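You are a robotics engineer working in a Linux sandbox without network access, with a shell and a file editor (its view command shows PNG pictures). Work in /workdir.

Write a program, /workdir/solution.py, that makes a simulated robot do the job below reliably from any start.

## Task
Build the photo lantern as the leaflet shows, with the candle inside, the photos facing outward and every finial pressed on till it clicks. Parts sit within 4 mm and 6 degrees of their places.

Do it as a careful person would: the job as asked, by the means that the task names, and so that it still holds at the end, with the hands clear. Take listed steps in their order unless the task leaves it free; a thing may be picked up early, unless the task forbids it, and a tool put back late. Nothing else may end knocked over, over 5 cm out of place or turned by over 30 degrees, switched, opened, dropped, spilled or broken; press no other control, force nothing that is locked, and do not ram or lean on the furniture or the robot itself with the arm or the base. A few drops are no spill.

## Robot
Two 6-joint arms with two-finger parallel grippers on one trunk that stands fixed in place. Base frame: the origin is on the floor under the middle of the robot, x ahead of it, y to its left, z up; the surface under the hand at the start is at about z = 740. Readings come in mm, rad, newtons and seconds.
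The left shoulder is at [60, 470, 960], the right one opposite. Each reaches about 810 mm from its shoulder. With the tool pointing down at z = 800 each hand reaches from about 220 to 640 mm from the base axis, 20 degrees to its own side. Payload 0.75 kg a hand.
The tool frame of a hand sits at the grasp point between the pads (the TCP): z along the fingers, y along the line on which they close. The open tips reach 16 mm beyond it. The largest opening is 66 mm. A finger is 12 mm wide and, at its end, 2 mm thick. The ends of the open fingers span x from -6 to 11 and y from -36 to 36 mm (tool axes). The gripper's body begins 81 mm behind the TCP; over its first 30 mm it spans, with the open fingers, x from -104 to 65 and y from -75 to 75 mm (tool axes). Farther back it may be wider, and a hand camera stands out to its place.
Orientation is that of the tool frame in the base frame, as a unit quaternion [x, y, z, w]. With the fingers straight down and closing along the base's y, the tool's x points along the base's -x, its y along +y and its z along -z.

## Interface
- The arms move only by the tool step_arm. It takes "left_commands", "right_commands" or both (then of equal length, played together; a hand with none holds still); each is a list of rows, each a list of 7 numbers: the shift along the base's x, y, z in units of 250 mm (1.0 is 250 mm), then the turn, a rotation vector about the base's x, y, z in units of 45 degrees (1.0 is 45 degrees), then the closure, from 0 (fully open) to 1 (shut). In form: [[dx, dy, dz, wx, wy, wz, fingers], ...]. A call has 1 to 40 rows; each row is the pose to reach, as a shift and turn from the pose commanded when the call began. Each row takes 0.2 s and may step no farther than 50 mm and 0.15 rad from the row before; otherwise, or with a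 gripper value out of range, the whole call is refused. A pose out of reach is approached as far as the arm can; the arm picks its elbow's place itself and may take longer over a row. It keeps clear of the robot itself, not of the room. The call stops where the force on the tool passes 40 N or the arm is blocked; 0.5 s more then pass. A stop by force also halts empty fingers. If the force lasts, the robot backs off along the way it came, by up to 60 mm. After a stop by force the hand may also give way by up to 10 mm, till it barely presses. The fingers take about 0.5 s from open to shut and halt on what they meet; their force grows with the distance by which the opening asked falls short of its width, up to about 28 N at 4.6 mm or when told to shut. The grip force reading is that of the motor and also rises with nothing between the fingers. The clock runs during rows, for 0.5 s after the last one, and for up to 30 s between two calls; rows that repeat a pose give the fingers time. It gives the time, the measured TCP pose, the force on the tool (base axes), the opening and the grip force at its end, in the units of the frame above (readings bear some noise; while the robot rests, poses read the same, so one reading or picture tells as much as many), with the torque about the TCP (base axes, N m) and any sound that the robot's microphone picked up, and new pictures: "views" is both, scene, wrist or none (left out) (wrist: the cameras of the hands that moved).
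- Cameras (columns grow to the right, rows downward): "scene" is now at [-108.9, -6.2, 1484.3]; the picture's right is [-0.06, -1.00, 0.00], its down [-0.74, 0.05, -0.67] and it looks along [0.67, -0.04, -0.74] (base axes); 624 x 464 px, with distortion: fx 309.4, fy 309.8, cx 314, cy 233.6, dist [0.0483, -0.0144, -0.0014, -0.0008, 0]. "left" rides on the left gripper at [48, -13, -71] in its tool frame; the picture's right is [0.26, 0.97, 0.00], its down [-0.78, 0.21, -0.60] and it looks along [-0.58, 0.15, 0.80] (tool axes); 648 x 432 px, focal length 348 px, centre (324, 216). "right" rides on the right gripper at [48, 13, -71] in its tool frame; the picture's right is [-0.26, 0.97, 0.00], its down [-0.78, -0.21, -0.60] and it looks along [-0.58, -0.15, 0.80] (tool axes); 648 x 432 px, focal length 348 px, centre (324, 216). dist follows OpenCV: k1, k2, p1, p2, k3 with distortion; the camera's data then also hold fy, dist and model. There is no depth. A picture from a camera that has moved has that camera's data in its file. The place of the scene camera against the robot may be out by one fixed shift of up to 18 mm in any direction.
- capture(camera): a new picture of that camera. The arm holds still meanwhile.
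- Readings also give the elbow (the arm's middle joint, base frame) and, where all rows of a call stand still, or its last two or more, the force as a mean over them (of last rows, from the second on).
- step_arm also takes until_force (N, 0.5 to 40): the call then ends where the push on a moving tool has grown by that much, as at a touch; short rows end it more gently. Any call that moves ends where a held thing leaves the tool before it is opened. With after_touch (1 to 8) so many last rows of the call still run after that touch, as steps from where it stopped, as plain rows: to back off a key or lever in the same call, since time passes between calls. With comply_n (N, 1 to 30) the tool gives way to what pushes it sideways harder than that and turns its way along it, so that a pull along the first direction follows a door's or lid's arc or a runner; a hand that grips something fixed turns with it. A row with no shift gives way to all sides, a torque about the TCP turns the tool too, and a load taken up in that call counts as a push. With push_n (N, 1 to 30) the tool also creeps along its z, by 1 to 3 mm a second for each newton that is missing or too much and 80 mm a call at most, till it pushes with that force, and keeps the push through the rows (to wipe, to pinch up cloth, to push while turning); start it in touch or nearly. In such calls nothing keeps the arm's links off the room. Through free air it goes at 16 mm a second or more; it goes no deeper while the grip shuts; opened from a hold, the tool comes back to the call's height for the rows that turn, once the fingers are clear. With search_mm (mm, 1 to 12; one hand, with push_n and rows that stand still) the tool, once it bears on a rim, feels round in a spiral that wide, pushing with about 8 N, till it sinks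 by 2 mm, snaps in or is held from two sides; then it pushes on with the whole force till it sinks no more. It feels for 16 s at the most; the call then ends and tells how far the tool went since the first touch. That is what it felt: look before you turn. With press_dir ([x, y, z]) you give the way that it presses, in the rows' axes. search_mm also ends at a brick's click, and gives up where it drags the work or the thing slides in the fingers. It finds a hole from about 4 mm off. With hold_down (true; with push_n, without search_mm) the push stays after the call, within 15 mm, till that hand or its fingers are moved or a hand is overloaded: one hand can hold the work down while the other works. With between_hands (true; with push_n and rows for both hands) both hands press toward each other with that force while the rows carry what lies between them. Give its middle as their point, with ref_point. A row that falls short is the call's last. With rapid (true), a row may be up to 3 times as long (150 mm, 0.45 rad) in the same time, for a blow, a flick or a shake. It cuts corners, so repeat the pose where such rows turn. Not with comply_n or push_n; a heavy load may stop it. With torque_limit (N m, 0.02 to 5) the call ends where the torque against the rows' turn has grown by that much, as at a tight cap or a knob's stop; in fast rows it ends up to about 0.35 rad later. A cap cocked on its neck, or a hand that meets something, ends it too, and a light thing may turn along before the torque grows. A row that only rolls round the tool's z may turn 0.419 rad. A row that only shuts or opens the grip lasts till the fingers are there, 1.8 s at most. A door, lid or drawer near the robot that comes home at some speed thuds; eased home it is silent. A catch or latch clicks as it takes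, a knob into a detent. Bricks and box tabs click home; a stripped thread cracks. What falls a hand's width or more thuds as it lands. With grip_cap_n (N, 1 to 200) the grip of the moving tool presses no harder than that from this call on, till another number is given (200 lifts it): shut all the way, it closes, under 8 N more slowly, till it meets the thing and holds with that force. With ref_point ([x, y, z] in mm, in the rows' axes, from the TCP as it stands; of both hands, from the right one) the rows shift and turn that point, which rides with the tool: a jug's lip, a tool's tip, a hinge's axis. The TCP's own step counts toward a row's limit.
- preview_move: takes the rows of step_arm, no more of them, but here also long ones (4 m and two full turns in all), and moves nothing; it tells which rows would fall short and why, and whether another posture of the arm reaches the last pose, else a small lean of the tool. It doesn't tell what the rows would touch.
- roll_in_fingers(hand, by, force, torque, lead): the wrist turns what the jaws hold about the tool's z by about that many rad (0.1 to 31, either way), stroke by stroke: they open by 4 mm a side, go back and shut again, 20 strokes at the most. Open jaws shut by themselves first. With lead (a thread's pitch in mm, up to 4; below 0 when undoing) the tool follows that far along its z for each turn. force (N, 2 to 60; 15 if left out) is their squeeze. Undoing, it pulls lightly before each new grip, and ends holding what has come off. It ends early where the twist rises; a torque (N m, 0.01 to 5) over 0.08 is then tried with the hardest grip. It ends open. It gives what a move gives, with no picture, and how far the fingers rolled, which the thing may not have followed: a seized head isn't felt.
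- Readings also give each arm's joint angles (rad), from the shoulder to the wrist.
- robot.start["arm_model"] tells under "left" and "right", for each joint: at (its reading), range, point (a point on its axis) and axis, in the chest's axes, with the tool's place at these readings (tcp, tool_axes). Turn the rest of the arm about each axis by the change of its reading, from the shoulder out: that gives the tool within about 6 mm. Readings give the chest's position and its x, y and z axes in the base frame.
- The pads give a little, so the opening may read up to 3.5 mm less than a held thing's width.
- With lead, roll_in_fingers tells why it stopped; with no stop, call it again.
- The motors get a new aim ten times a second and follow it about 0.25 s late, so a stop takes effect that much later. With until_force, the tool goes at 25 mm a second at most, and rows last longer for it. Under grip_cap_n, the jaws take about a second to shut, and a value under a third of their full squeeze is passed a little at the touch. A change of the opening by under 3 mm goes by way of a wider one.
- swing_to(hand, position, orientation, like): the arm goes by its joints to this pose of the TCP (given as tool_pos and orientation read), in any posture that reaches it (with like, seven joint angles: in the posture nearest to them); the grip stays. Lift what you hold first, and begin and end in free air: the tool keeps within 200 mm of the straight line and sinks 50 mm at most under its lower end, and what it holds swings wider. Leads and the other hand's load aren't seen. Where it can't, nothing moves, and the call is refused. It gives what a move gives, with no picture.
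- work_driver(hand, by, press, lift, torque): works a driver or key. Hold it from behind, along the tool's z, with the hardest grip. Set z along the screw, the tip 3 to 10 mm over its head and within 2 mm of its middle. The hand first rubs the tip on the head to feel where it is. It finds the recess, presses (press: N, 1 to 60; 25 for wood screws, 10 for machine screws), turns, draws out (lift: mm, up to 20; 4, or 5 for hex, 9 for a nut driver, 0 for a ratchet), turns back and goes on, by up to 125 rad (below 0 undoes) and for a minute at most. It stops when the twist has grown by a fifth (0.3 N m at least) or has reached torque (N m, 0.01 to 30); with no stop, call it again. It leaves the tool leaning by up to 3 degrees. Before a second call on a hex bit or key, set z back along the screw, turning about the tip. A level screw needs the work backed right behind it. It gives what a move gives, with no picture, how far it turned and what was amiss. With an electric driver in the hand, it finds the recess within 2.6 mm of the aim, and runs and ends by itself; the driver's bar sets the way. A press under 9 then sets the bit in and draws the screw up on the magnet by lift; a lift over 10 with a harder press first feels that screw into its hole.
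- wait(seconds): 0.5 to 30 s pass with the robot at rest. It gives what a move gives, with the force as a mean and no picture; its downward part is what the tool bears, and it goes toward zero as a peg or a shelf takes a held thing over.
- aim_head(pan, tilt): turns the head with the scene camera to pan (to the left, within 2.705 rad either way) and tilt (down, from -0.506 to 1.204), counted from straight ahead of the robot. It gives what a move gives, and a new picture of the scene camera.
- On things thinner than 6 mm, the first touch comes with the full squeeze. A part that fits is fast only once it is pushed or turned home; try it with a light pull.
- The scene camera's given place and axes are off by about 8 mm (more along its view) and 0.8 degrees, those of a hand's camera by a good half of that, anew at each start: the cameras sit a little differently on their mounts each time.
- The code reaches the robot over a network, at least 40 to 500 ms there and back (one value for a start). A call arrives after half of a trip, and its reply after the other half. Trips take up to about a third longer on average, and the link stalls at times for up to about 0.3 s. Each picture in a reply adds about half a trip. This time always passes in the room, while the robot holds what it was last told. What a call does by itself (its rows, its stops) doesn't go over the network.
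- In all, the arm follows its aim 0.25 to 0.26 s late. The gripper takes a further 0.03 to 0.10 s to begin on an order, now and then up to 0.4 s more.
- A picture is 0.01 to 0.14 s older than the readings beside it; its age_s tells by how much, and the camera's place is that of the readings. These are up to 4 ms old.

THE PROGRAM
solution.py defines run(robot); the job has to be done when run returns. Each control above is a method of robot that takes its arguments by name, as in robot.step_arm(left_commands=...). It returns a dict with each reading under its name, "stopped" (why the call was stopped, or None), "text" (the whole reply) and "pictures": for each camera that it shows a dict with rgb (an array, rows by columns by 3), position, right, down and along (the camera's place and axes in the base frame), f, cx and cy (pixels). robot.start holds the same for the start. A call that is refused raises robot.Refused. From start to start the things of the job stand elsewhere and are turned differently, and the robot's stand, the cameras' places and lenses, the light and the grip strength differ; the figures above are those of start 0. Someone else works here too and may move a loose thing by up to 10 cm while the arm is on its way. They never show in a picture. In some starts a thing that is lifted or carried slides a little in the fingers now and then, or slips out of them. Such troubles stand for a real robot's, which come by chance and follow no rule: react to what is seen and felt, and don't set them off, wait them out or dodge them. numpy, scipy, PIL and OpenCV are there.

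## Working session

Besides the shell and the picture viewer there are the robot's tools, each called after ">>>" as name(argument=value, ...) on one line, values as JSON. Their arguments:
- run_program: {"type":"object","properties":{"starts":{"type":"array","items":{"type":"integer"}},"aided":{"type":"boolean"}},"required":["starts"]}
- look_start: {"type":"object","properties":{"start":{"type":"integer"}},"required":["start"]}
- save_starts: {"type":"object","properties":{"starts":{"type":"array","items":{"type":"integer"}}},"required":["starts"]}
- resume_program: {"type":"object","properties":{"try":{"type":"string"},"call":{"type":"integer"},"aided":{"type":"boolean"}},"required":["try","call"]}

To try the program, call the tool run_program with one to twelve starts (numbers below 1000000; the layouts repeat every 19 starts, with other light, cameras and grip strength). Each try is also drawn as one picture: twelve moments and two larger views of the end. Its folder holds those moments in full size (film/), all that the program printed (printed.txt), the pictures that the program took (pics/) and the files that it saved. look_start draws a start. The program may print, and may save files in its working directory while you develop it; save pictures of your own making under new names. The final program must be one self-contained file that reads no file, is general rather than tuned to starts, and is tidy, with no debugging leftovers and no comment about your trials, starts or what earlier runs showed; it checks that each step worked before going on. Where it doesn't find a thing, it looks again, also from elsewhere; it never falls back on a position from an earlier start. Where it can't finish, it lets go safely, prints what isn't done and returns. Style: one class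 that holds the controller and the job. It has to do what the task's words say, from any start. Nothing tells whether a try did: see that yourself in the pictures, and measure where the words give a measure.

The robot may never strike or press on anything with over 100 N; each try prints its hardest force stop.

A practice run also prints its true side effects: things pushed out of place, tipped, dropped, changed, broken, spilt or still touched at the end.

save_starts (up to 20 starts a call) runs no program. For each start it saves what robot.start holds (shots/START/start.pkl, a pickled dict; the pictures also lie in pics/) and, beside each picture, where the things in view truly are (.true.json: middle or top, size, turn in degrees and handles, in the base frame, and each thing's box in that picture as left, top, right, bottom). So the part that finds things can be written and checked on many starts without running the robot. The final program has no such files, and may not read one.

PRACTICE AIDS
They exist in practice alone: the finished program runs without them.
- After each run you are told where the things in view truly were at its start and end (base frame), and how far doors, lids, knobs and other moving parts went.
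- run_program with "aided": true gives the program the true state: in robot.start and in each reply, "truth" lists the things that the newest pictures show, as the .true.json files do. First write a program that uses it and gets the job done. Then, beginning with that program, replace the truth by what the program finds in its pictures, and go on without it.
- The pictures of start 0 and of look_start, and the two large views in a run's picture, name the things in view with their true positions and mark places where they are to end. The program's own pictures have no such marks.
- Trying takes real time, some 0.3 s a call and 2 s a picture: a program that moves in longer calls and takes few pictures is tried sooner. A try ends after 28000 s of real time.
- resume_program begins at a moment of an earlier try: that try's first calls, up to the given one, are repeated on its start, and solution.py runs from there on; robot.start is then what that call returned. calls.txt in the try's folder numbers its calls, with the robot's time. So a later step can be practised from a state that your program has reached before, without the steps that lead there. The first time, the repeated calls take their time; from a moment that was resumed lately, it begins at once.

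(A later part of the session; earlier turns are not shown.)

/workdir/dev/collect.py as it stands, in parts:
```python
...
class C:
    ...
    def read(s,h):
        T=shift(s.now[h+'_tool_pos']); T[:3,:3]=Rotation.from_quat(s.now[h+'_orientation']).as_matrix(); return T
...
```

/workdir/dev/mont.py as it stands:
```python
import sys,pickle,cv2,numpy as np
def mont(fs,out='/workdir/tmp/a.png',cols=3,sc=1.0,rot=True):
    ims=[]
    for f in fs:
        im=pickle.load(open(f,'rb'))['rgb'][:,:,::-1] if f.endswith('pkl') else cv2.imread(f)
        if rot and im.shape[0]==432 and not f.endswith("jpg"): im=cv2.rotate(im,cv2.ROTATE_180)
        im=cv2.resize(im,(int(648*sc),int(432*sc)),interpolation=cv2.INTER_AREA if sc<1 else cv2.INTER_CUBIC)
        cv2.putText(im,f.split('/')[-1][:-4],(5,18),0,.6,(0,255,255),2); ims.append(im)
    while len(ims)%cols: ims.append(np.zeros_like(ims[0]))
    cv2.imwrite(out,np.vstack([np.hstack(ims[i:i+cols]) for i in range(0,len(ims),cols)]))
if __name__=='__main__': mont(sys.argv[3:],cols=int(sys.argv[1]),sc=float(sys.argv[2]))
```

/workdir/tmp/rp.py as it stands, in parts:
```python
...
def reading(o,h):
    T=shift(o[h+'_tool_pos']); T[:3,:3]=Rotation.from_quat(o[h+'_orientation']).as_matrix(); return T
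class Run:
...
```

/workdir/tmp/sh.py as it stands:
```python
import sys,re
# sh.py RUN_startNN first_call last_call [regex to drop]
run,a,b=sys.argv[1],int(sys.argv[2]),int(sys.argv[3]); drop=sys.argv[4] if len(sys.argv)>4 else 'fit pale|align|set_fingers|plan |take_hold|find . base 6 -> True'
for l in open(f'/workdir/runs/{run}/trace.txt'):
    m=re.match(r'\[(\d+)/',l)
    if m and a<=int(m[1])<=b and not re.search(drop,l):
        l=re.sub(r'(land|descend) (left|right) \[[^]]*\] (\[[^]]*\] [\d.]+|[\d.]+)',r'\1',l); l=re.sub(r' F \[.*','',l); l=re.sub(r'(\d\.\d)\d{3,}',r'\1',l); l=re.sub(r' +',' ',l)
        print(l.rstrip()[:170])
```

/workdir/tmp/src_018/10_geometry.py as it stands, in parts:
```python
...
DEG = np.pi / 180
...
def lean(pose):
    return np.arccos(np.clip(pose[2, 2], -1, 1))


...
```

>>> run_program(starts=[76,77,78,79,80,82,83,84,88,89,90,100], aided=true)

```text
start 76: the program ran to its end; ended at 1907 s after 851 calls; force stops 0; side effects: none; picture: runs/019_start76/film.png
truly, at the start (base frame, mm): lantern base middle [532.0, -58.0, 752.0], turned 34.0 degrees; lantern pillar middle [536.0, 367.0, 813.0], turned -91.0 degrees; lantern pillar middle [535.0, 323.0, 813.0], turned -91.0 degrees; lantern pillar middle [534.0, 279.0, 813.0], turned -91.0 degrees; lantern pillar middle [534.0, 235.0, 813.0], turned -91.0 degrees; lantern pillar middle [533.0, 191.0, 813.0], turned -91.0 degrees; lantern pillar middle [532.0, 147.0, 813.0], turned -91.0 degrees; battery candle middle [322.0, -192.0, 774.0], turned 43.0 degrees; lantern top middle [376.0, 290.0, 753.0], turned -101.0 degrees; blue photo slide middle [502.0, -345.0, 809.0], turned -99.0 degrees; orange photo slide middle [520.0, -257.0, 809.0],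 turned -99.0 degrees; green photo slide middle [563.0, -446.0, 809.0], turned -99.0 degrees; blue photo slide middle [594.0, -268.0, 809.0], turned -99.0 degrees; orange photo slide middle [488.0, -434.0, 809.0], turned -99.0 degrees; green photo slide middle [580.0, -357.0, 809.0], turned -99.0 degrees; gold finial middle [312.0, -327.0, 752.0], turned -51.0 degrees
truly, at the end (base frame, mm): lantern base middle [364.0, 9.0, 752.0], turned 41.0 degrees; lantern pillar middle [379.0, -72.0, 813.0], turned -92.0 degrees; lantern pillar middle [303.0, -45.0, 813.0], turned -105.0 degrees; lantern pillar middle [427.0, 62.0, 812.0], turned -83.0 degrees; lantern pillar middle [287.0, 35.0, 813.0], turned -98.0 degrees; lantern pillar middle [349.0, 89.0, 812.0], turned -113.0 degrees; lantern top middle [364.0, 9.0, 877.0], turned -140.0 degrees; blue photo slide middle [294.0, -4.0, 821.0], turned -79.0 degrees; orange photo slide middle [341.0, -59.0, 821.0], turned -20.0 degrees; green photo slide middle [317.0, 62.0, 821.0], turned -139.0 degrees; blue photo slide middle [435.0, 22.0, 821.0], turned 101.0 degrees; orange photo slide middle [387.0, 76.0, 821.0], turned 161.0 degrees; green photo slide middle [411.0, -45.0, 821.0], turned 41.0 degrees; gold finial middle [286.0, 35.0, 883.0], turned -163.0 degrees; gold finial middle [303.0, -45.0, 883.0], turned 179.0 degrees; gold finial middle [379.0, -72.0, 883.0], turned 99.0 degrees
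The lantern is built.
[851/164] end real 1925 s, clock 1907.3

start 77: the program ran to its end; ended at 2255 s after 910 calls; force stops 0; side effects: none; picture: runs/019_start77/film.png
truly, at the start (base frame, mm): lantern base middle [536.0, 90.0, 752.0], turned -16.0 degrees; lantern pillar middle [543.0, 487.0, 813.0], turned -69.0 degrees; lantern pillar middle [559.0, 446.0, 813.0], turned -69.0 degrees; lantern pillar middle [575.0, 405.0, 813.0], turned -69.0 degrees; lantern pillar middle [591.0, 364.0, 813.0], turned -69.0 degrees; lantern pillar middle [607.0, 323.0, 813.0], turned -69.0 degrees; lantern pillar middle [623.0, 282.0, 813.0], turned -69.0 degrees; battery candle middle [465.0, 274.0, 774.0], turned 50.0 degrees; lantern top middle [397.0, 496.0, 753.0], turned -84.0 degrees; blue photo slide middle [481.0, -208.0, 809.0], turned -93.0 degrees; orange photo slide middle [490.0, -118.0, 809.0], turned -93.0 degrees; green photo slide middle [551.0, -302.0, 809.0], turned -93.0 degrees; blue photo slide middle [565.0, -123.0, 809.0], turned -93.0 degrees; orange photo slide middle [476.0, -298.0, 809.0], turned -93.0 degrees; green photo slide middle [560.0, -212.0, 809.0], turned -93.0 degrees; gold finial middle [301.0, -199.0, 752.0], turned -55.0 degrees
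truly, at the end (base frame, mm): lantern base middle [366.0, 15.0, 752.0], turned -15.0 degrees; lantern pillar middle [308.0, -43.0, 813.0], turned -101.0 degrees; lantern pillar middle [287.0, 36.0, 813.0], turned -93.0 degrees; lantern pillar middle [345.0, 94.0, 813.0], turned -85.0 degrees; lantern top middle [367.0, 14.0, 877.0], turned -135.0 degrees; blue photo slide middle [298.0, -4.0, 821.0], turned -75.0 degrees; orange photo slide middle [348.0, -53.0, 821.0], turned -15.0 degrees; green photo slide middle [316.0, 65.0, 821.0], turned -136.0 degrees; blue photo slide middle [436.0, 33.0, 821.0], turned 104.0 degrees; orange photo slide middle [385.0, 84.0, 821.0], turned 164.0 degrees; green photo slide middle [417.0, -36.0, 821.0], turned 45.0 degrees; gold finial middle [309.0, -43.0, 883.0], turned -146.0 degrees; gold finial middle [424.0, 73.0, 883.0], turned -60.0 degrees; gold finial middle [345.0, 94.0, 883.0], turned -101.0 degrees; gold finial middle [387.0, -64.0, 882.0], turned -159.0 degrees; gold finial middle [287.0, 36.0, 883.0], turned 159.0 degrees
The lantern is built.
[910/179] end real 2126 s, clock 2255.2

start 78: the program ran to its end; ended at 1832 s after 791 calls; force stops 0; side effects: none; picture: runs/019_start78/film.png
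truly, at the start (base frame, mm): lantern base middle [518.0, 11.0, 752.0], turned 0.0 degrees; lantern pillar middle [515.0, 426.0, 813.0], turned -97.0 degrees; lantern pillar middle [509.0, 382.0, 813.0], turned -97.0 degrees; lantern pillar middle [503.0, 339.0, 813.0], turned -97.0 degrees; lantern pillar middle [497.0, 295.0, 813.0], turned -97.0 degrees; lantern pillar middle [492.0, 251.0, 813.0], turned -97.0 degrees; lantern pillar middle [486.0, 208.0, 813.0], turned -97.0 degrees; battery candle middle [592.0, 309.0, 774.0], turned -75.0 degrees; lantern top middle [329.0, 273.0, 753.0], turned 0.0 degrees; blue photo slide middle [391.0, -237.0, 809.0], turned -88.0 degrees; orange photo slide middle [391.0, -147.0, 809.0], turned -88.0 degrees; green photo slide middle [469.0, -324.0, 809.0], turned -88.0 degrees; blue photo slide middle [466.0, -144.0, 809.0], turned -88.0 degrees; orange photo slide middle [394.0, -327.0, 809.0], turned -88.0 degrees; green photo slide middle [470.0, -234.0, 809.0], turned -88.0 degrees; gold finial middle [355.0, -68.0, 752.0], turned 177.0 degrees
truly, at the end (base frame, mm): lantern base middle [348.0, 30.0, 752.0], turned 4.0 degrees; lantern pillar middle [312.0, -44.0, 813.0], turned -103.0 degrees; lantern pillar middle [266.0, 24.0, 813.0], turned -74.0 degrees; lantern pillar middle [301.0, 98.0, 813.0], turned -112.0 degrees; lantern top middle [347.0, 30.0, 877.0], turned 4.0 degrees; blue photo slide middle [284.0, 60.0, 821.0], turned -116.0 degrees; orange photo slide middle [288.0, -10.0, 821.0], turned -56.0 degrees; green photo slide middle [342.0, 102.0, 821.0], turned -176.0 degrees; blue photo slide middle [411.0, 0.0, 821.0], turned 64.0 degrees; orange photo slide middle [407.0, 70.0, 821.0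], turned 124.0 degrees; green photo slide middle [352.0, -41.0, 821.0], turned 4.0 degrees; gold finial middle [383.0, 104.0, 882.0], turned -162.0 degrees; gold finial middle [301.0, 98.0, 882.0], turned 171.0 degrees; gold finial middle [429.0, 35.0, 883.0], turned -115.0 degrees; gold finial middle [394.0, -38.0, 883.0], turned 8.0 degrees; gold finial middle [312.0, -43.0, 883.0], turned 133.0 degrees
The lantern is built.
[791/161] end real 1784 s, clock 1831.8

start 79: the program ran to its end; ended at 1746 s after 839 calls; force stops 0; side effects: none; picture: runs/019_start79/film.png
truly, at the start (base frame, mm): lantern base middle [442.0, -51.0, 752.0], turned -2.0 degrees; lantern pillar middle [567.0, 303.0, 813.0], turned -90.0 degrees; lantern pillar middle [567.0, 259.0, 813.0], turned -90.0 degrees; lantern pillar middle [567.0, 215.0, 813.0], turned -90.0 degrees; lantern pillar middle [567.0, 171.0, 813.0], turned -90.0 degrees; lantern pillar middle [567.0, 127.0, 813.0], turned -90.0 degrees; lantern pillar middle [567.0, 83.0, 813.0], turned -90.0 degrees; battery candle middle [368.0, 95.0, 774.0], turned -29.0 degrees; lantern top middle [362.0, 345.0, 753.0], turned 147.0 degrees; blue photo slide middle [391.0, -299.0, 809.0], turned -99.0 degrees; orange photo slide middle [409.0, -211.0, 809.0], turned -99.0 degrees; green photo slide middle [451.0, -400.0, 809.0], turned -99.0 degrees; blue photo slide middle [483.0, -223.0, 809.0], turned -99.0 degrees; orange photo slide middle [377.0, -388.0, 809.0], turned -99.0 degrees; green photo slide middle [469.0, -312.0, 809.0], turned -99.0 degrees; gold finial middle [512.0, 153.0, 752.0], turned 98.0 degrees
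truly, at the end (base frame, mm): lantern base middle [367.0, 8.0, 752.0], turned -1.0 degrees; lantern pillar middle [324.0, -61.0, 813.0], turned -110.0 degrees; lantern pillar middle [285.0, 11.0, 813.0], turned -102.0 degrees; lantern pillar middle [328.0, 81.0, 813.0], turned -72.0 degrees; lantern top middle [367.0, 9.0, 877.0], turned 118.0 degrees; blue photo slide middle [304.0, -26.0, 821.0], turned -62.0 degrees; orange photo slide middle [365.0, -63.0, 821.0], turned -1.0 degrees; green photo slide middle [305.0, 46.0, 821.0], turned -122.0 degrees; blue photo slide middle [430.0, 43.0, 821.0], turned 118.0 degrees; orange photo slide middle [368.0, 80.0, 821.0], turned 179.0 degrees; green photo slide middle [428.0, -28.0, 821.0], turned 59.0 degrees; gold finial middle [409.0, 78.0, 883.0], turned 82.0 degrees; gold finial middle [406.0, -64.0, 883.0], turned 73.0 degrees; gold finial middle [324.0, -61.0, 883.0], turned 146.0 degrees; gold finial middle [285.0, 11.0, 883.0], turned -105.0 degrees; gold finial middle [328.0, 82.0, 883.0], turned 113.0 degrees
The lantern is built.
[839/165] end real 1765 s, clock 1746.5

start 80: the program ran to its end; ended at 1737 s after 807 calls; force stops 0; side effects: none; picture: runs/019_start80/film.png
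truly, at the start (base frame, mm): lantern base middle [435.0, 55.0, 752.0], turned 12.0 degrees; lantern pillar middle [515.0, 421.0, 813.0], turned -93.0 degrees; lantern pillar middle [513.0, 377.0, 813.0], turned -93.0 degrees; lantern pillar middle [510.0, 334.0, 813.0], turned -93.0 degrees; lantern pillar middle [508.0, 290.0, 813.0], turned -93.0 degrees; lantern pillar middle [505.0, 246.0, 813.0], turned -93.0 degrees; lantern pillar middle [503.0, 202.0, 813.0], turned -93.0 degrees; battery candle middle [592.0, 211.0, 774.0], turned 69.0 degrees; lantern top middle [325.0, 428.0, 753.0], turned -115.0 degrees; blue photo slide middle [384.0, -285.0, 809.0], turned -87.0 degrees; orange photo slide middle [383.0, -195.0, 809.0], turned -87.0 degrees; green photo slide middle [464.0, -371.0, 809.0], turned -87.0 degrees; blue photo slide middle [458.0, -191.0, 809.0], turned -87.0 degrees; orange photo slide middle [389.0, -375.0, 809.0], turned -87.0 degrees; green photo slide middle [463.0, -281.0, 809.0], turned -87.0 degrees; gold finial middle [593.0, -163.0, 752.0], turned 80.0 degrees
truly, at the end (base frame, mm): lantern base middle [351.0, 26.0, 752.0], turned 11.0 degrees; lantern pillar middle [325.0, -52.0, 812.0], turned -114.0 degrees; lantern pillar middle [270.0, 10.0, 812.0], turned -90.0 degrees; lantern pillar middle [297.0, 88.0, 812.0], turned -128.0 degrees; lantern top middle [351.0, 26.0, 877.0], turned -169.0 degrees; blue photo slide middle [284.0, 49.0, 821.0], turned -108.0 degrees; orange photo slide middle [298.0, -21.0, 821.0], turned -49.0 degrees; green photo slide middle [338.0, 95.0, 821.0], turned -169.0 degrees; blue photo slide middle [419.0, 3.0, 821.0], turned 71.0 degrees; orange photo slide middle [405.0, 73.0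, 821.0], turned 132.0 degrees; green photo slide middle [366.0, -43.0, 821.0], turned 11.0 degrees; gold finial middle [432.0, 41.0, 883.0], turned 138.0 degrees; gold finial middle [378.0, 104.0, 882.0], turned 5.0 degrees; gold finial middle [296.0, 88.0, 882.0], turned 46.0 degrees; gold finial middle [270.0, 10.0, 882.0], turned 65.0 degrees; gold finial middle [405.0, -36.0, 883.0], turned 113.0 degrees
The lantern is built.
[807/163] end real 1709 s, clock 1737.3

start 82: the program ran to its end; ended at 1992 s after 886 calls; force stops 0; side effects: none; picture: runs/019_start82/film.png
truly, at the start (base frame, mm): lantern base middle [505.0, 38.0, 752.0], turned -119.0 degrees; lantern pillar middle [558.0, 452.0, 813.0], turned -94.0 degrees; lantern pillar middle [555.0, 408.0, 813.0], turned -94.0 degrees; lantern pillar middle [553.0, 364.0, 813.0], turned -94.0 degrees; lantern pillar middle [550.0, 320.0, 813.0], turned -94.0 degrees; lantern pillar middle [547.0, 276.0, 813.0], turned -94.0 degrees; lantern pillar middle [544.0, 232.0, 813.0], turned -94.0 degrees; battery candle middle [315.0, 216.0, 774.0], turned 97.0 degrees; lantern top middle [408.0, 422.0, 753.0], turned 89.0 degrees; blue photo slide middle [418.0, -257.0, 809.0], turned -89.0 degrees; orange photo slide middle [420.0, -167.0, 809.0], turned -89.0 degrees; green photo slide middle [495.0, -345.0, 809.0], turned -89.0 degrees; blue photo slide middle [495.0, -165.0, 809.0], turned -89.0 degrees; orange photo slide middle [420.0, -347.0, 809.0], turned -89.0 degrees; green photo slide middle [497.0, -255.0, 809.0], turned -89.0 degrees; gold finial middle [319.0, 68.0, 752.0], turned 167.0 degrees
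truly, at the end (base frame, mm): lantern base middle [374.0, 11.0, 752.0], turned -110.0 degrees; lantern pillar middle [346.0, -66.0, 813.0], turned -121.0 degrees; lantern pillar middle [294.0, -3.0, 813.0], turned -113.0 degrees; lantern pillar middle [322.0, 74.0, 813.0], turned -107.0 degrees; lantern top middle [374.0, 11.0, 877.0], turned 69.0 degrees; blue photo slide middle [308.0, 36.0, 821.0], turned -110.0 degrees; orange photo slide middle [319.0, -34.0, 821.0], turned -50.0 degrees; green photo slide middle [362.0, 81.0, 821.0], turned -171.0 degrees; blue photo slide middle [441.0, -13.0, 821.0], turned 70.0 degrees; orange photo slide middle [429.0, 57.0, 821.0], turned 129.0 degrees; green photo slide middle [387.0, -59.0, 821.0], turned 9.0 degrees; gold finial middle [346.0, -66.0, 883.0], turned 131.0 degrees; gold finial middle [402.0, 87.0, 883.0], turned -77.0 degrees; gold finial middle [322.0, 74.0, 883.0], turned 126.0 degrees; gold finial middle [294.0, -3.0, 883.0], turned 45.0 degrees; gold finial middle [426.0, -52.0, 883.0], turned -59.0 degrees
The lantern is built.
[886/168] end real 1956 s, clock 1991.5

start 83: the program ran to its end; ended at 2649 s after 1076 calls; force stops 0; side effects: none; picture: runs/019_start83/film.png
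truly, at the start (base frame, mm): lantern base middle [522.0, -64.0, 752.0], turned 176.0 degrees; lantern pillar middle [546.0, 343.0, 813.0], turned -88.0 degrees; lantern pillar middle [547.0, 299.0, 813.0], turned -88.0 degrees; lantern pillar middle [548.0, 255.0, 813.0], turned -88.0 degrees; lantern pillar middle [549.0, 211.0, 813.0], turned -88.0 degrees; lantern pillar middle [551.0, 167.0, 813.0], turned -88.0 degrees; lantern pillar middle [552.0, 123.0, 813.0], turned -88.0 degrees; battery candle middle [302.0, -115.0, 774.0], turned 160.0 degrees; lantern top middle [365.0, 277.0, 753.0], turned 166.0 degrees; blue photo slide middle [438.0, -345.0, 809.0], turned -90.0 degrees; orange photo slide middle [442.0, -255.0, 809.0], turned -90.0 degrees; green photo slide middle [513.0, -435.0, 809.0], turned -90.0 degrees; blue photo slide middle [517.0, -255.0, 809.0], turned -90.0 degrees; orange photo slide middle [438.0, -435.0, 809.0], turned -90.0 degrees; green photo slide middle [517.0, -345.0, 809.0], turned -90.0 degrees; gold finial middle [380.0, -552.0, 752.0], turned 133.0 degrees
truly, at the end (base frame, mm): lantern base middle [369.0, 14.0, 752.0], turned 172.0 degrees; lantern pillar middle [319.0, -51.0, 813.0], turned -116.0 degrees; lantern pillar middle [288.0, 26.0, 813.0], turned -106.0 degrees; lantern pillar middle [338.0, 90.0, 813.0], turned -102.0 degrees; lantern top middle [370.0, 15.0, 877.0], turned 112.0 degrees; blue photo slide middle [304.0, -12.0, 821.0], turned -68.0 degrees; orange photo slide middle [360.0, -56.0, 821.0], turned -7.0 degrees; green photo slide middle [313.0, 58.0, 821.0], turned -128.0 degrees; blue photo slide middle [435.0, 42.0, 821.0], turned 113.0 degrees; orange photo slide middle [379.0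, 85.0, 821.0], turned 172.0 degrees; green photo slide middle [426.0, -29.0, 821.0], turned 53.0 degrees; gold finial middle [289.0, 27.0, 883.0], turned 5.0 degrees; gold finial middle [338.0, 90.0, 883.0], turned 1.0 degrees; gold finial middle [319.0, -50.0, 883.0], turned -122.0 degrees; gold finial middle [400.0, -61.0, 883.0], turned -24.0 degrees; gold finial middle [367.0, -494.0, 749.0], turned 102.0 degrees
Trouble: the finial 4 is not where it was
Trouble: the fingers missed the finial 3
Trouble: the finial 3 is not where it was
Trouble: the finial 3 is nowhere to be seen
Trouble: the finial 3 is nowhere to be seen
Trouble: the finial 3 is nowhere to be seen
Trouble: the finial 3 is nowhere to be seen
Not done: 1 of the finials
[1076/234] end real 2342 s, clock 2649.2

start 84: the program ran to its end; ended at 1819 s after 842 calls; force stops 0; side effects: none; picture: runs/019_start84/film.png
truly, at the start (base frame, mm): lantern base middle [375.0, 106.0, 752.0], turned 180.0 degrees; lantern pillar middle [586.0, 490.0, 813.0], turned -84.0 degrees; lantern pillar middle [591.0, 446.0, 813.0], turned -84.0 degrees; lantern pillar middle [595.0, 403.0, 813.0], turned -84.0 degrees; lantern pillar middle [599.0, 359.0, 813.0], turned -84.0 degrees; lantern pillar middle [603.0, 315.0, 813.0], turned -84.0 degrees; lantern pillar middle [608.0, 271.0, 813.0], turned -84.0 degrees; battery candle middle [542.0, 113.0, 774.0], turned 119.0 degrees; lantern top middle [392.0, 335.0, 753.0], turned -90.0 degrees; blue photo slide middle [510.0, -207.0, 809.0], turned -91.0 degrees; orange photo slide middle [516.0, -117.0, 809.0], turned -91.0 degrees; green photo slide middle [583.0, -298.0, 809.0], turned -91.0 degrees; blue photo slide middle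 [591.0, -118.0, 809.0], turned -91.0 degrees; orange photo slide middle [508.0, -296.0, 809.0], turned -91.0 degrees; green photo slide middle [589.0, -208.0, 809.0], turned -91.0 degrees; gold finial middle [338.0, -154.0, 752.0], turned 5.0 degrees
truly, at the end (base frame, mm): lantern base middle [370.0, 21.0, 752.0], turned -172.0 degrees; lantern pillar middle [340.0, -56.0, 813.0], turned -99.0 degrees; lantern pillar middle [289.0, 8.0, 813.0], turned -93.0 degrees; lantern pillar middle [319.0, 85.0, 813.0], turned -107.0 degrees; lantern top middle [370.0, 20.0, 877.0], turned -111.0 degrees; blue photo slide middle [304.0, 47.0, 821.0], turned -111.0 degrees; orange photo slide middle [315.0, -24.0, 822.0], turned -51.0 degrees; green photo slide middle [360.0, 91.0, 821.0], turned -171.0 degrees; blue photo slide middle [437.0, -5.0, 821.0], turned 69.0 degrees; orange photo slide middle [426.0, 65.0, 821.0], turned 128.0 degrees; green photo slide middle [381.0, -50.0, 821.0], turned 9.0 degrees; gold finial middle [421.0, -44.0, 883.0], turned 17.0 degrees; gold finial middle [451.0, 33.0, 883.0], turned -168.0 degrees; gold finial middle [319.0, 85.0, 883.0], turned 57.0 degrees; gold finial middle [400.0, 96.0, 883.0], turned 151.0 degrees; gold finial middle [289.0, 7.0, 883.0], turned 116.0 degrees
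The lantern is built.
[842/163] end real 1759 s, clock 1818.7

start 88: the program ran to its end; ended at 2358 s after 929 calls; force stops 0; side effects: none; picture: runs/019_start88/film.png
truly, at the start (base frame, mm): lantern base middle [482.0, 13.0, 752.0], turned -90.0 degrees; lantern pillar middle [586.0, 371.0, 813.0], turned -84.0 degrees; lantern pillar middle [591.0, 328.0, 813.0], turned -84.0 degrees; lantern pillar middle [595.0, 284.0, 813.0], turned -84.0 degrees; lantern pillar middle [600.0, 240.0, 813.0], turned -84.0 degrees; lantern pillar middle [605.0, 197.0, 813.0], turned -84.0 degrees; lantern pillar middle [610.0, 153.0, 813.0], turned -84.0 degrees; battery candle middle [641.0, -30.0, 774.0], turned -25.0 degrees; lantern top middle [369.0, 397.0, 753.0], turned -145.0 degrees; blue photo slide middle [400.0, -279.0, 809.0], turned -92.0 degrees; orange photo slide middle [407.0, -189.0, 809.0], turned -92.0 degrees; green photo slide middle [472.0, -371.0, 809.0], turned -92.0 degrees; blue photo slide middle [482.0, -192.0, 809.0], turned -92.0 degrees; orange photo slide middle [397.0, -369.0, 809.0], turned -92.0 degrees; green photo slide middle [479.0, -282.0, 809.0], turned -92.0 degrees; gold finial middle [432.0, 151.0, 752.0], turned 159.0 degrees
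truly, at the end (base frame, mm): lantern base middle [360.0, 5.0, 752.0], turned -92.0 degrees; lantern pillar middle [357.0, -77.0, 812.0], turned -103.0 degrees; lantern pillar middle [287.0, -34.0, 813.0], turned -95.0 degrees; lantern pillar middle [291.0, 49.0, 813.0], turned -110.0 degrees; lantern top middle [360.0, 5.0, 877.0], turned -152.0 degrees; blue photo slide middle [282.0, 8.0, 822.0], turned -92.0 degrees; orange photo slide middle [321.0, -55.0, 821.0], turned -33.0 degrees; green photo slide middle [327.0, 68.0, 821.0], turned -153.0 degrees; blue photo slide middle [431.0, 3.0, 821.0], turned 87.0 degrees; orange photo slide middle [397.0, 66.0, 821.0], turned 147.0 degrees; green photo slide middle [393.0, -58.0, 821.0], turned 27.0 degrees; gold finial middle [432.0, 44.0, 882.0], turned -151.0 degrees; gold finial middle [291.0, 49.0, 883.0], turned -175.0 degrees; gold finial middle [357.0, -77.0, 882.0], turned -144.0 degrees; gold finial middle [363.0, 87.0, 883.0], turned 123.0 degrees; gold finial middle [429.0, -39.0, 882.0], turned -45.0 degrees
Trouble: the top is not where it was
Trouble: the top is not where it was
Trouble: the top is not where it was
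The lantern is built.
[929/190] end real 2144 s, clock 2358.1

start 89: the program ran to its end; ended at 1713 s after 789 calls; force stops 0; side effects: none; picture: runs/019_start89/film.png
truly, at the start (base frame, mm): lantern base middle [446.0, 71.0, 752.0], turned -2.0 degrees; lantern pillar middle [643.0, 397.0, 813.0], turned -98.0 degrees; lantern pillar middle [637.0, 353.0, 813.0], turned -98.0 degrees; lantern pillar middle [631.0, 310.0, 813.0], turned -98.0 degrees; lantern pillar middle [625.0, 266.0, 813.0], turned -98.0 degrees; lantern pillar middle [619.0, 223.0, 813.0], turned -98.0 degrees; lantern pillar middle [613.0, 179.0, 813.0], turned -98.0 degrees; battery candle middle [615.0, -1.0, 774.0], turned 54.0 degrees; lantern top middle [366.0, 470.0, 753.0], turned -19.0 degrees; blue photo slide middle [437.0, -195.0, 809.0], turned -90.0 degrees; orange photo slide middle [442.0, -105.0, 809.0], turned -90.0 degrees; green photo slide middle [512.0, -285.0, 809.0], turned -90.0 degrees; blue photo slide middle [517.0, -105.0, 809.0], turned -90.0 degrees; orange photo slide middle [437.0, -285.0, 809.0], turned -90.0 degrees; green photo slide middle [517.0, -195.0, 809.0], turned -90.0 degrees; gold finial middle [403.0, -396.0, 752.0], turned 1.0 degrees
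truly, at the end (base frame, mm): lantern base middle [355.0, 45.0, 752.0], turned 8.0 degrees; lantern pillar middle [324.0, -31.0, 813.0], turned -125.0 degrees; lantern pillar middle [274.0, 33.0, 813.0], turned -114.0 degrees; lantern pillar middle [304.0, 110.0, 812.0], turned -109.0 degrees; lantern top middle [355.0, 45.0, 877.0], turned -52.0 degrees; blue photo slide middle [289.0, 72.0, 821.0], turned -112.0 degrees; orange photo slide middle [299.0, 1.0, 821.0], turned -52.0 degrees; green photo slide middle [345.0, 115.0, 821.0], turned -172.0 degrees; blue photo slide middle [421.0, 18.0, 821.0], turned 68.0 degrees; orange photo slide middle [411.0, 88.0, 821.0], turned 128.0 degrees; green photo slide middle [365.0, -26.0, 821.0], turned 8.0 degrees; gold finial middle [405.0, -20.0, 883.0], turned -126.0 degrees; gold finial middle [385.0, 121.0, 882.0], turned 96.0 degrees; gold finial middle [304.0, 110.0, 882.0], turned -35.0 degrees; gold finial middle [325.0, -31.0, 883.0], turned 3.0 degrees; gold finial middle [274.0, 33.0, 883.0], turned -55.0 degrees
Trouble: the finial 6 is not where it was
The lantern is built.
[789/157] end real 1710 s, clock 1713.2

start 90: the program ran to its end; ended at 1990 s after 898 calls; force stops 0; side effects: none; picture: runs/019_start90/film.png
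truly, at the start (base frame, mm): lantern base middle [497.0, 148.0, 752.0], turned 153.0 degrees; lantern pillar middle [589.0, 527.0, 813.0], turned -92.0 degrees; lantern pillar middle [588.0, 483.0, 813.0], turned -92.0 degrees; lantern pillar middle [586.0, 439.0, 813.0], turned -92.0 degrees; lantern pillar middle [585.0, 395.0, 813.0], turned -92.0 degrees; lantern pillar middle [583.0, 351.0, 813.0], turned -92.0 degrees; lantern pillar middle [582.0, 307.0, 813.0], turned -92.0 degrees; battery candle middle [299.0, 100.0, 774.0], turned 150.0 degrees; lantern top middle [360.0, 431.0, 753.0], turned -14.0 degrees; blue photo slide middle [387.0, -145.0, 809.0], turned -90.0 degrees; orange photo slide middle [392.0, -55.0, 809.0], turned -90.0 degrees; green photo slide middle [462.0, -235.0, 809.0], turned -90.0 degrees; blue photo slide middle [467.0, -55.0, 809.0], turned -90.0 degrees; orange photo slide middle [387.0, -235.0, 809.0], turned -90.0 degrees; green photo slide middle [467.0, -145.0, 809.0], turned -90.0 degrees; gold finial middle [504.0, -308.0, 752.0], turned -9.0 degrees
truly, at the end (base frame, mm): lantern base middle [348.0, 116.0, 752.0], turned 150.0 degrees; lantern pillar middle [277.0, 75.0, 812.0], turned -162.0 degrees; lantern pillar middle [348.0, 33.0, 812.0], turned 170.0 degrees; lantern pillar middle [278.0, 157.0, 813.0], turned -111.0 degrees; lantern top middle [348.0, 115.0, 877.0], turned -31.0 degrees; blue photo slide middle [277.0, 116.0, 821.0], turned -90.0 degrees; orange photo slide middle [311.0, 54.0, 821.0], turned -31.0 degrees; green photo slide middle [313.0, 178.0, 821.0], turned -151.0 degrees; blue photo slide middle [419.0, 115.0, 821.0], turned 89.0 degrees; orange photo slide middle [384.0,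 177.0, 821.0], turned 149.0 degrees; green photo slide middle [384.0, 54.0, 821.0], turned 29.0 degrees; gold finial middle [348.0, 33.0, 882.0], turned -89.0 degrees; gold finial middle [420.0, 156.0, 883.0], turned -32.0 degrees; gold finial middle [276.0, 76.0, 882.0], turned 48.0 degrees; gold finial middle [349.0, 197.0, 883.0], turned 20.0 degrees; gold finial middle [419.0, 74.0, 882.0], turned 62.0 degrees
The lantern is built.
[898/170] end real 2011 s, clock 1990.4

start 100: the program ran to its end; ended at 2008 s after 810 calls; force stops 0; side effects: none; picture: runs/019_start100/film.png
truly, at the start (base frame, mm): lantern base middle [513.0, 171.0, 752.0], turned 177.0 degrees; lantern pillar middle [590.0, 537.0, 813.0], turned -89.0 degrees; lantern pillar middle [590.0, 493.0, 813.0], turned -89.0 degrees; lantern pillar middle [591.0, 449.0, 813.0], turned -89.0 degrees; lantern pillar middle [592.0, 405.0, 813.0], turned -89.0 degrees; lantern pillar middle [592.0, 361.0, 813.0], turned -89.0 degrees; lantern pillar middle [593.0, 317.0, 813.0], turned -89.0 degrees; battery candle middle [685.0, 292.0, 774.0], turned -97.0 degrees; lantern top middle [442.0, 547.0, 753.0], turned 100.0 degrees; blue photo slide middle [507.0, -137.0, 809.0], turned -97.0 degrees; orange photo slide middle [522.0, -48.0, 809.0], turned -97.0 degrees; green photo slide middle [570.0, -235.0, 809.0], turned -97.0 degrees; blue photo slide middle [596.0, -57.0, 809.0], turned -97.0 degrees; orange photo slide middle [495.0, -226.0, 809.0], turned -97.0 degrees; green photo slide middle [585.0, -147.0, 809.0], turned -97.0 degrees; gold finial middle [654.0, -218.0, 752.0], turned 29.0 degrees
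truly, at the end (base frame, mm): lantern base middle [407.0, 79.0, 752.0], turned -174.0 degrees; lantern pillar middle [374.0, 5.0, 812.0], turned -146.0 degrees; lantern pillar middle [325.0, 71.0, 812.0], turned -71.0 degrees; lantern pillar middle [359.0, 146.0, 812.0], turned -109.0 degrees; lantern top middle [407.0, 79.0, 877.0], turned 6.0 degrees; blue photo slide middle [342.0, 109.0, 821.0], turned -114.0 degrees; orange photo slide middle [350.0, 39.0, 821.0], turned -54.0 degrees; green photo slide middle [399.0, 150.0, 821.0], turned -174.0 degrees; blue photo slide middle [473.0, 50.0, 821.0], turned 66.0 degrees; orange photo slide middle [465.0, 121.0, 821.0], turned 126.0 degrees; green photo slide middle [414.0, 8.0, 821.0], turned 6.0 degrees; gold finial middle [455.0, 13.0, 882.0], turned 36.0 degrees; gold finial middle [325.0, 72.0, 882.0], turned -47.0 degrees; gold finial middle [374.0, 5.0, 882.0], turned -73.0 degrees; gold finial middle [488.0, 88.0, 882.0], turned -79.0 degrees; gold finial middle [441.0, 155.0, 882.0], turned -109.0 degrees
The lantern is built.
[810/164] end real 1882 s, clock 2007.9
```

```bash
cd /workdir; cp -r src tmp/src_019; grep -h "TROUBLE" runs/019_start{83,88,89}/trace.txt | cut -c1-170; python3 tmp/ds2.py 019; grep -n "STEP set_slide\|note_seat slide\|drop_slide\|guide_slide\|inspect.*slide\|lower_slide" runs/019_start88/trace.txt | cut -c1-170 | head -30; cat tmp/tz.py
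```

```text
[59/20] TROUBLE RuntimeError('the finial 4 is not where it was') ['bring_base', 'put_aside', 'pick', 'take_hold']
[910/175] TROUBLE RuntimeError('the fingers missed the finial 3') ['set_finial', 'fetch', 'pick', 'take_hold']
[919/178] TROUBLE RuntimeError('the finial 3 is not where it was') ['set_finial', 'fetch', 'ready', 'locate']
[958/192] TROUBLE RuntimeError('the finial 3 is nowhere to be seen') ['set_finial', 'search']
[997/206] TROUBLE RuntimeError('the finial 3 is nowhere to be seen') ['set_finial', 'search']
[1036/220] TROUBLE RuntimeError('the finial 3 is nowhere to be seen') ['set_finial', 'search']
[1075/234] TROUBLE RuntimeError('the finial 3 is nowhere to be seen') ['set_finial', 'search']
[698/134] TROUBLE RuntimeError('the top is not where it was') ['turn_back', 'turn_lantern', 'take_hold']
[707/137] TROUBLE RuntimeError('the top is not where it was') ['turn_back', 'turn_lantern', 'take_hold']
[716/140] TROUBLE RuntimeError('the top is not where it was') ['turn_back', 'turn_lantern', 'take_hold']
[685/136] TROUBLE RuntimeError('the finial 6 is not where it was') ['set_finial', 'fetch', 'pick', 'take_hold']
reach 1 0 Counter()
545:[300/70] STEP set_slide clock 794.4 real 604
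604:[335/76] drop_slide right
609:[338/77] lower_slide right -> [-1.2 -1.1 13.  -0.3 -0.7 -0.4] short 0.7
619:[345/78] note_seat slide 2 [290.3  33.8 762.4] . -> [-2.4 -0.1  6.3 -0.1  1.6  0.4]
620:[345/78] STEP set_slide clock 904.6 real 705
638:[355/79] guide_slide right
642:[357/80] lower_slide right -> [-1.   0.2  9.9 -0.   0.  -0.7] short -6.7
658:[368/81] note_seat slide 2 [288.1  31.7 757.5] . -> [ 0.3 -1.4  1.4 -0.9 -0.6  0.3]
659:[368/81] STEP set_slide clock 957.4 real 761
715:[404/87] drop_slide right
720:[407/88] lower_slide right -> [ 1.9  1.1 13.1  0.1 -0.1  1.8] short 1.0
729:[413/89] note_seat slide 1 [290.7  31.5 761.6] . -> [-5.7 -1.2  5.4 -0.7  3.3  1.1]
730:[413/89] STEP set_slide clock 1072.0 real 866
748:[424/90] guide_slide right
752:[426/91] lower_slide right -> [ 3.   0.7 11.5 -0.1 -0.2  0.8] short -6.7
772:[441/92] note_seat slide 1 [289.3  24.7 757.1] . -> [ 1.3 -0.4  0.9 -0.3  0.   1.5]
773:[441/92] STEP set_slide clock 1138.8 real 947
831:[477/98] drop_slide right
836:[480/99] lower_slide right -> [ 0.5  0.3 14.8  0.1 -1.  -0.2] short 2.2
848:[489/100] note_seat slide 5 [292.1  27.  757.3] . -> [ 3.8  1.8  1.1  0.9 -1.3  0.8]
849:[489/100] STEP set_slide clock 1264.9 real 1090
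911:[527/106] drop_slide right
916:[530/107] lower_slide right -> [ 1.   0.4 11.9  0.1 -0.5  0. ] short 0.9
924:[535/108] note_seat slide 4 [291.8  26.1 757.6] . -> [ 4.2  3.1  1.4  1.4 -1.9  1.1]
925:[535/108] STEP set_slide clock 1384.4 real 1206
943:[545/109] guide_slide right
947:[547/110] lower_slide right -> [-0.3 -0.3  9.6  0.1 -0.2  0. ] short -6.7
962:[557/111] note_seat slide 4 [290.6  26.6 757.2] . -> [ 4.1  1.8  0.9  0.9 -1.5  0.9]
963:[557/111] STEP set_slide clock 1434.3 real 1252
1046:[609/119] drop_slide right
exec(open('/workdir/tmp/rp.py').read())
R=Run(sys.argv[1]); a,b=int(sys.argv[2]),int(sys.argv[3]); last=None; base=None
for i,r in enumerate(R.rec):
    t=r['o'].get('truth')
    if not t: continue
    for e in t:
        if e['name']=='lantern base': base=e
    if base is None or not a<=i<=b or r['name']!='capture': continue
    c=np.array(base['centre']); s=''
    for key,ab in(('base','B'),('pillar','P'),('candle','C'),('lantern top','T'),('slide','S'),('finial','F')):
        es=[e for e in t if key in e['name'] and 'rack' not in e['name'] and np.hypot(*(np.array(e['centre'])-c)[:2])<100]
        es.sort(key=lambda e:np.arctan2(*(np.array(e['centre'])-c)[1::-1]))
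        if es: s+=' '+ab+' '+' '.join('%d/%d'%(e['foot_top_z'][0],e['tilt']) for e in es)
        if es and ab in 'BT': s+=' y%d (%d,%d)'%(es[0]['yaw'],*es[0]['centre'][:2])
    if s!=last: print(i+1,r['pic'],r['k']['camera'][0],[x for x in r['stack'] if x not in('attempt','_attempt','build','run','<module>','snap')][-1],s)
    last=s
numpy/_core/_methods.py:222: RuntimeWarning: Degrees of freedom <= 0 for slice
  ret = _var(a, axis=axis, dtype=dtype, out=out, ddof=ddof,
numpy/_core/_methods.py:180: RuntimeWarning: invalid value encountered in divide
  arrmean = um.true_divide(arrmean, div, out=arrmean,
numpy/_core/_methods.py:214: RuntimeWarning: invalid value encountered in scalar divide
  ret = ret.dtype.type(ret / rcount)
/workdir/tmp/ds2.py:22: RuntimeWarning: Mean of empty slice.
  c=np.array([sum(r['ch'][:2]) for r in R]); print('  change std',c.std(0).round(1),'mean',c.mean(0).round(1),'max',np.abs(c).max(0).round(1)); print('  thread rounds',[r['thr'] for r in R],'\n  taps',[r['taps'] for r in R])
numpy/_core/_methods.py:144: RuntimeWarning: invalid value encountered in scalar divide
  ret = ret.dtype.type(ret / rcount)
Traceback (most recent call last):
  File "/workdir/tmp/ds2.py", line 22, in <module>
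    c=np.array([sum(r['ch'][:2]) for r in R]); print('  change std',c.std(0).round(1),'mean',c.mean(0).round(1),'max',np.abs(c).max(0).round(1)); print('  thread rounds',[r['thr'] for r in R],'\n  taps',[r['taps'] for r in R])
                                                                                                                      ~~~~~~~~~~~~~^^^
ValueError: zero-size array to reduction operation maximum which has no identity
```

```bash
cd /workdir && cat > tmp/s88.py <<'E'
exec(open('/workdir/tmp/rp.py').read())
R=Run(sys.argv[1]); a,b=int(sys.argv[2]),int(sys.argv[3]); last=None; base=top=None
for i,r in enumerate(R.rec):
    t=r['o'].get('truth')
    if not t or r['name']!='capture': continue
    for e in t:
        if e['name']=='lantern base': base=e
        if e['name']=='lantern top': top=e
    if not a<=i<=b: continue
    c=np.array(top['centre'])
    s='T %d/%d y%d B y%d off %s'%(top['foot_top_z'][0],top['tilt'],top['yaw'],base['yaw'],(c-base['centre'])[:2])
    for e in t:
        d=np.array(e['centre'])-c
        if 'slide' in e['name'] and np.hypot(*d[:2])<100: s+=' | %s %d r%.0f z%d t%d'%(e['name'][0],(np.degrees(np.arctan2(d[1],d[0]))-top['yaw'])%360//60,np.hypot(*d[:2]),e['foot_top_z'][0],e['tilt'])
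    if s!=last and any(k in r['stack'] for k in sys.argv[4].split(',')): print(i+1,r['pic'],r['k']['camera'][0],[x for x in r['stack'] if x not in('attempt','_attempt','build','run','<module>','snap','watch')][-1],s); last=s
E
python3 tmp/s88.py 019_start88 330 740 check_slide,turn_lantern | cut -c1-210
```

```text
345 78 l capture T 864/0 y-170 B y-111 off [ 0. -1.] | b 5 r71 z760 t3
368 81 l capture T 863/0 y-171 B y-111 off [ 0. -1.] | b 5 r71 z757 t0
382 83 l capture T 864/0 y131 B y-169 off [-1.  0.] | b 5 r71 z760 t3
413 89 l capture T 864/0 y131 B y-169 off [-2. -1.] | b 5 r71 z760 t4 | o 0 r70 z760 t4
441 92 l capture T 863/0 y131 B y-169 off [-1.  1.] | b 5 r70 z761 t3 | o 0 r71 z757 t0
454 94 l capture T 863/0 y68 B y128 off [0. 0.] | b 5 r72 z763 t2 | o 0 r72 z757 t0
489 100 l capture T 863/0 y68 B y128 off [0. 0.] | b 5 r72 z763 t2 | o 0 r72 z757 t0 | g 1 r72 z757 t0
502 102 l capture T 863/0 y9 B y69 off [0. 0.] | b 5 r74 z763 t4 | o 0 r71 z757 t0 | g 1 r71 z757 t0
535 108 l capture T 863/0 y9 B y69 off [ 0. -1.] | b 5 r73 z763 t4 | o 0 r71 z757 t0 | b 2 r71 z757 t0 | g 1 r72 z757 t0
557 111 l capture T 863/0 y9 B y69 off [ 0. -1.] | b 5 r73 z763 t4 | o 0 r71 z757 t0 | b 2 r73 z757 t0 | g 1 r72 z757 t0
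572 113 l capture T 863/0 y-45 B y15 off [0. 0.] | b 5 r74 z763 t6 | o 0 r70 z757 t0 | b 2 r72 z757 t0 | g 1 r71 z757 t0
583 115 l capture T 863/0 y-52 B y8 off [0. 0.] | b 5 r76 z763 t8 | o 0 r71 z757 t0 | b 2 r72 z757 t0 | g 1 r72 z757 t0
617 121 l capture T 864/0 y-52 B y8 off [0. 0.] | b 5 r76 z763 t8 | o 0 r71 z757 t0 | b 2 r72 z757 t0 | o 3 r71 z757 t0 | g 1 r72 z757 t0
630 123 l capture T 864/0 y-108 B y-48 off [0. 0.] | b 5 r79 z758 t9 | o 0 r72 z757 t1 | b 2 r71 z757 t1 | o 3 r71 z757 t0 | g 1 r71 z757 t0
643 125 l capture T 863/0 y-113 B y-53 off [0. 0.] | b 5 r79 z758 t9 | o 0 r72 z757 t0 | b 2 r72 z757 t1 | o 3 r72 z757 t1 | g 1 r71 z757 t0
682 131 l capture T 863/0 y-113 B y-53 off [0. 0.] | b 5 r79 z758 t9 | o 0 r71 z757 t0 | g 4 r70 z757 t0 | b 2 r71 z757 t1 | o 3 r73 z757 t0 | g 1 r70 z757 t0
695 133 l capture T 863/0 y-145 B y-85 off [0. 0.] | b 5 r78 z758 t10 | o 0 r72 z757 t0 | g 4 r71 z757 t0 | b 2 r72 z757 t0 | o 3 r72 z757 t0 | g 1 r72 z757 t1
734 144 l capture T 864/0 y-152 B y-92 off [0. 0.] | b 5 r79 z758 t9 | o 0 r72 z757 t0 | g 4 r72 z757 t0 | b 2 r71 z757 t1 | o 3 r71 z757 t1 | g 1 r72 z757 t0
```

```bash
cd /workdir && python3 tmp/sh.py 019_start88 364 383 'xxxx' | cut -c1-170; cat > tmp/t88.py <<'E'
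exec(open('/workdir/tmp/rp.py').read())
R=Run(sys.argv[1]); h=sys.argv[4]
for i in range(int(sys.argv[2]),int(sys.argv[3])):
    r=R.rec[i]; o=r['o']
    if h+'_tool_pos' in o:
        t=o.get('truth') or []; top=[e for e in t if e['name']=='lantern top']
        print(i+1,r['name'],list(r['k'])[0],[x for x in r['stack'] if x not in('_drive','drive','command','f')][-2:],o[h+'_tool_pos'],'tilt %.1f'%(180-lean(reading(o,h))/DEG),o[h+'_contact_force'],o[h+'_opening'],o.get('heard',''))
E
python3 tmp/t88.py 019_start88 367 383 left | cut -c1-200
```

```text
[364/80] glide right [290.3 30.1 890.7] 3 [0. 0. 0.] -> [-0.6 -1.3 -2.7 -0.3 0.2 0. ]
[364/80] push_home right [289.6 31.5 756.1] 0 -> False 1.2 0
[364/80] let_go right
[366/80] set_fingers right 19 -> 19.0
[367/80] glide right [291.5 31.2 933.6] 14 -> [-0.8 -0.9 2.6 -0. 0. 0.4]
[367/80] check_slide slide 2
[368/81] fit pale share 0.89 n 205 [ 0. -0.7 0.2 -0. -0.1 0.3] at [356. 5.7 864. ]
[368/81] fit blue share 0.96 n 65 [-1.4 0.2 1.4 -0.2 1. 0.3] at [288.1 31.7 757.5]
[368/81] note_seat slide 2 [288.1 31.7 757.5] . -> [ 0.3 -1.4 1.4 -0.9 -0.6 0.3]
[368/81] STEP set_slide clock 957.4 real 761
[368/81] set_slide
[368/81] turn_lantern 5.3
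[368/81] take_hold top .
[369/81] travel right [ 300. -470. 1080.] -> [-0.8 0.9 -1.1 0.2 0.1 0.3]
[370/81] set_fingers left 56 -> 55.6
[371/81] travel left [357.5 4.5 930.5] -> [ 0.7 0.4 -2.4 0.2 0.3 0.4]
[372/82] fit pale share 0.95 n 142 [ 0.1 -0.5 -0.8 0. 0. 0.2] at [356.1 5.9 863.7]
[372/82] fit pale share 0.95 n 142 [ 0.1 -0.5 -0.8 0. -0. 0.2] at [356.1 5.9 863.7]
[372/82] find . top 10 -> True
[373/82] glide left [357.7 3.9 889.7] 14 -> [ 1. -2.3 3.2 -0.5 -0.6 -0.4]
[374/82] align left [357.7 3.9 889.7] 1.8 0.0 2 -> [-0.3 0.4 1.3 -0. 0. -0.2]
[376/82] set_fingers left 0 -> 37.5
[378/82] press 2.5 [-3.3 0.9 -0.7 0.2 -0.5 -1. ]
[378/82] glide left [354.2 1.3 888.6] 16 [-0. -0. -2.5] -> [-3.3 0.9 -0.7 0.2 -0.5 -1. ]
[380/82] set_fingers left 56 -> 55.4
[381/82] glide left [358. -0.9 942.1] 14 -> [-0.5 2.9 -2.5 0.2 -0.3 -0.2]
[382/83] fit pale share 0.92 n 147 [-1.1 1. -0.8 0. 0. 4.9] at [357.5 3.5 863.7]
[382/83] fit pale share 0.92 n 147 [-1.1 1. -0.8 0. 0. 4.9] at [357.5 3.5 863.7]
[382/83] find . top 12 -> True
[382/83] plan . slide 1 . [290.1 25.8 756.8] . 125.7 -> ('right', np.float64(0.91), 'tilt 18', array([ 0.6, 0.3, 1.8, 0.4, 0.9, -1.2]), array([ 1.1, 0.5, 1.4, 0.1, 0.9, -
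[382/83] pick slide 1 . 35
[382/83] take_hold slide 1 .
369 step_arm right_commands ['park', 'travel'] [180.3, 185.0, 955.5] tilt 24.8 [0.0, 0.1, 0.0] 65.8 
370 step_arm left_commands ['take_hold', 'set_fingers'] [179.3, 184.8, 955.2] tilt 24.8 [0.1, -1.2, -0.4] 55.6 
371 step_arm left_commands ['take_hold', 'travel'] [353.7, 1.7, 933.3] tilt 1.1 [-7.4, 10.9, -1.9] 55.6 
373 step_arm left_commands ['take_hold', 'glide'] [353.7, 3.7, 886.8] tilt 1.1 [-10.4, 13.3, -0.6] 55.6 
374 step_arm left_commands ['take_hold', 'align'] [355.0, 1.0, 888.7] tilt 0.9 [-4.1, 5.4, 0.3] 55.6 
375 step_arm left_commands ['take_hold', 'relax'] [355.2, 1.0, 888.8] tilt 1.0 [-1.1, 1.5, -2.0] 55.6 
376 step_arm left_commands ['take_hold', 'set_fingers'] [354.9, 0.7, 888.9] tilt 1.2 [4.3, -6.9, 0.2] 37.5 
377 step_arm left_commands ['turn_lantern', 'glide'] [355.0, 0.7, 889.0] tilt 1.2 [-0.8, -0.8, 0.7] 37.5 
378 step_arm left_commands ['turn_lantern', 'glide'] [354.4, -2.1, 889.6] tilt 1.5 [-1.6, 4.0, 1.6] 38.4 
379 step_arm left_commands ['turn_lantern', 'relax'] [354.2, -2.5, 894.4] tilt 2.0 [-7.9, 13.3, -2.6] 38.4 
380 step_arm left_commands ['turn_lantern', 'set_fingers'] [354.9, -3.4, 897.5] tilt 2.0 [-7.6, 13.7, -1.4] 55.4 
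381 step_arm left_commands ['turn_lantern', 'glide'] [355.3, -6.1, 945.0] tilt 2.3 [-6.9, 9.5, -2.2] 55.4 
383 step_arm left_commands ['park', 'travel'] [387.6, 28.1, 966.4] tilt 2.5 [11.3, -14.1, 2.4] 55.4 
```

```bash
cd /workdir && python3 dev/mont.py 3 0.75 runs/019_start88/v081.jpg runs/019_start88/v082.jpg runs/019_start88/v083.jpg runs/019_start88/v123.jpg runs/019_start88/v134.jpg runs/019_start88/v135.jpg
```

```text
(no output)
```

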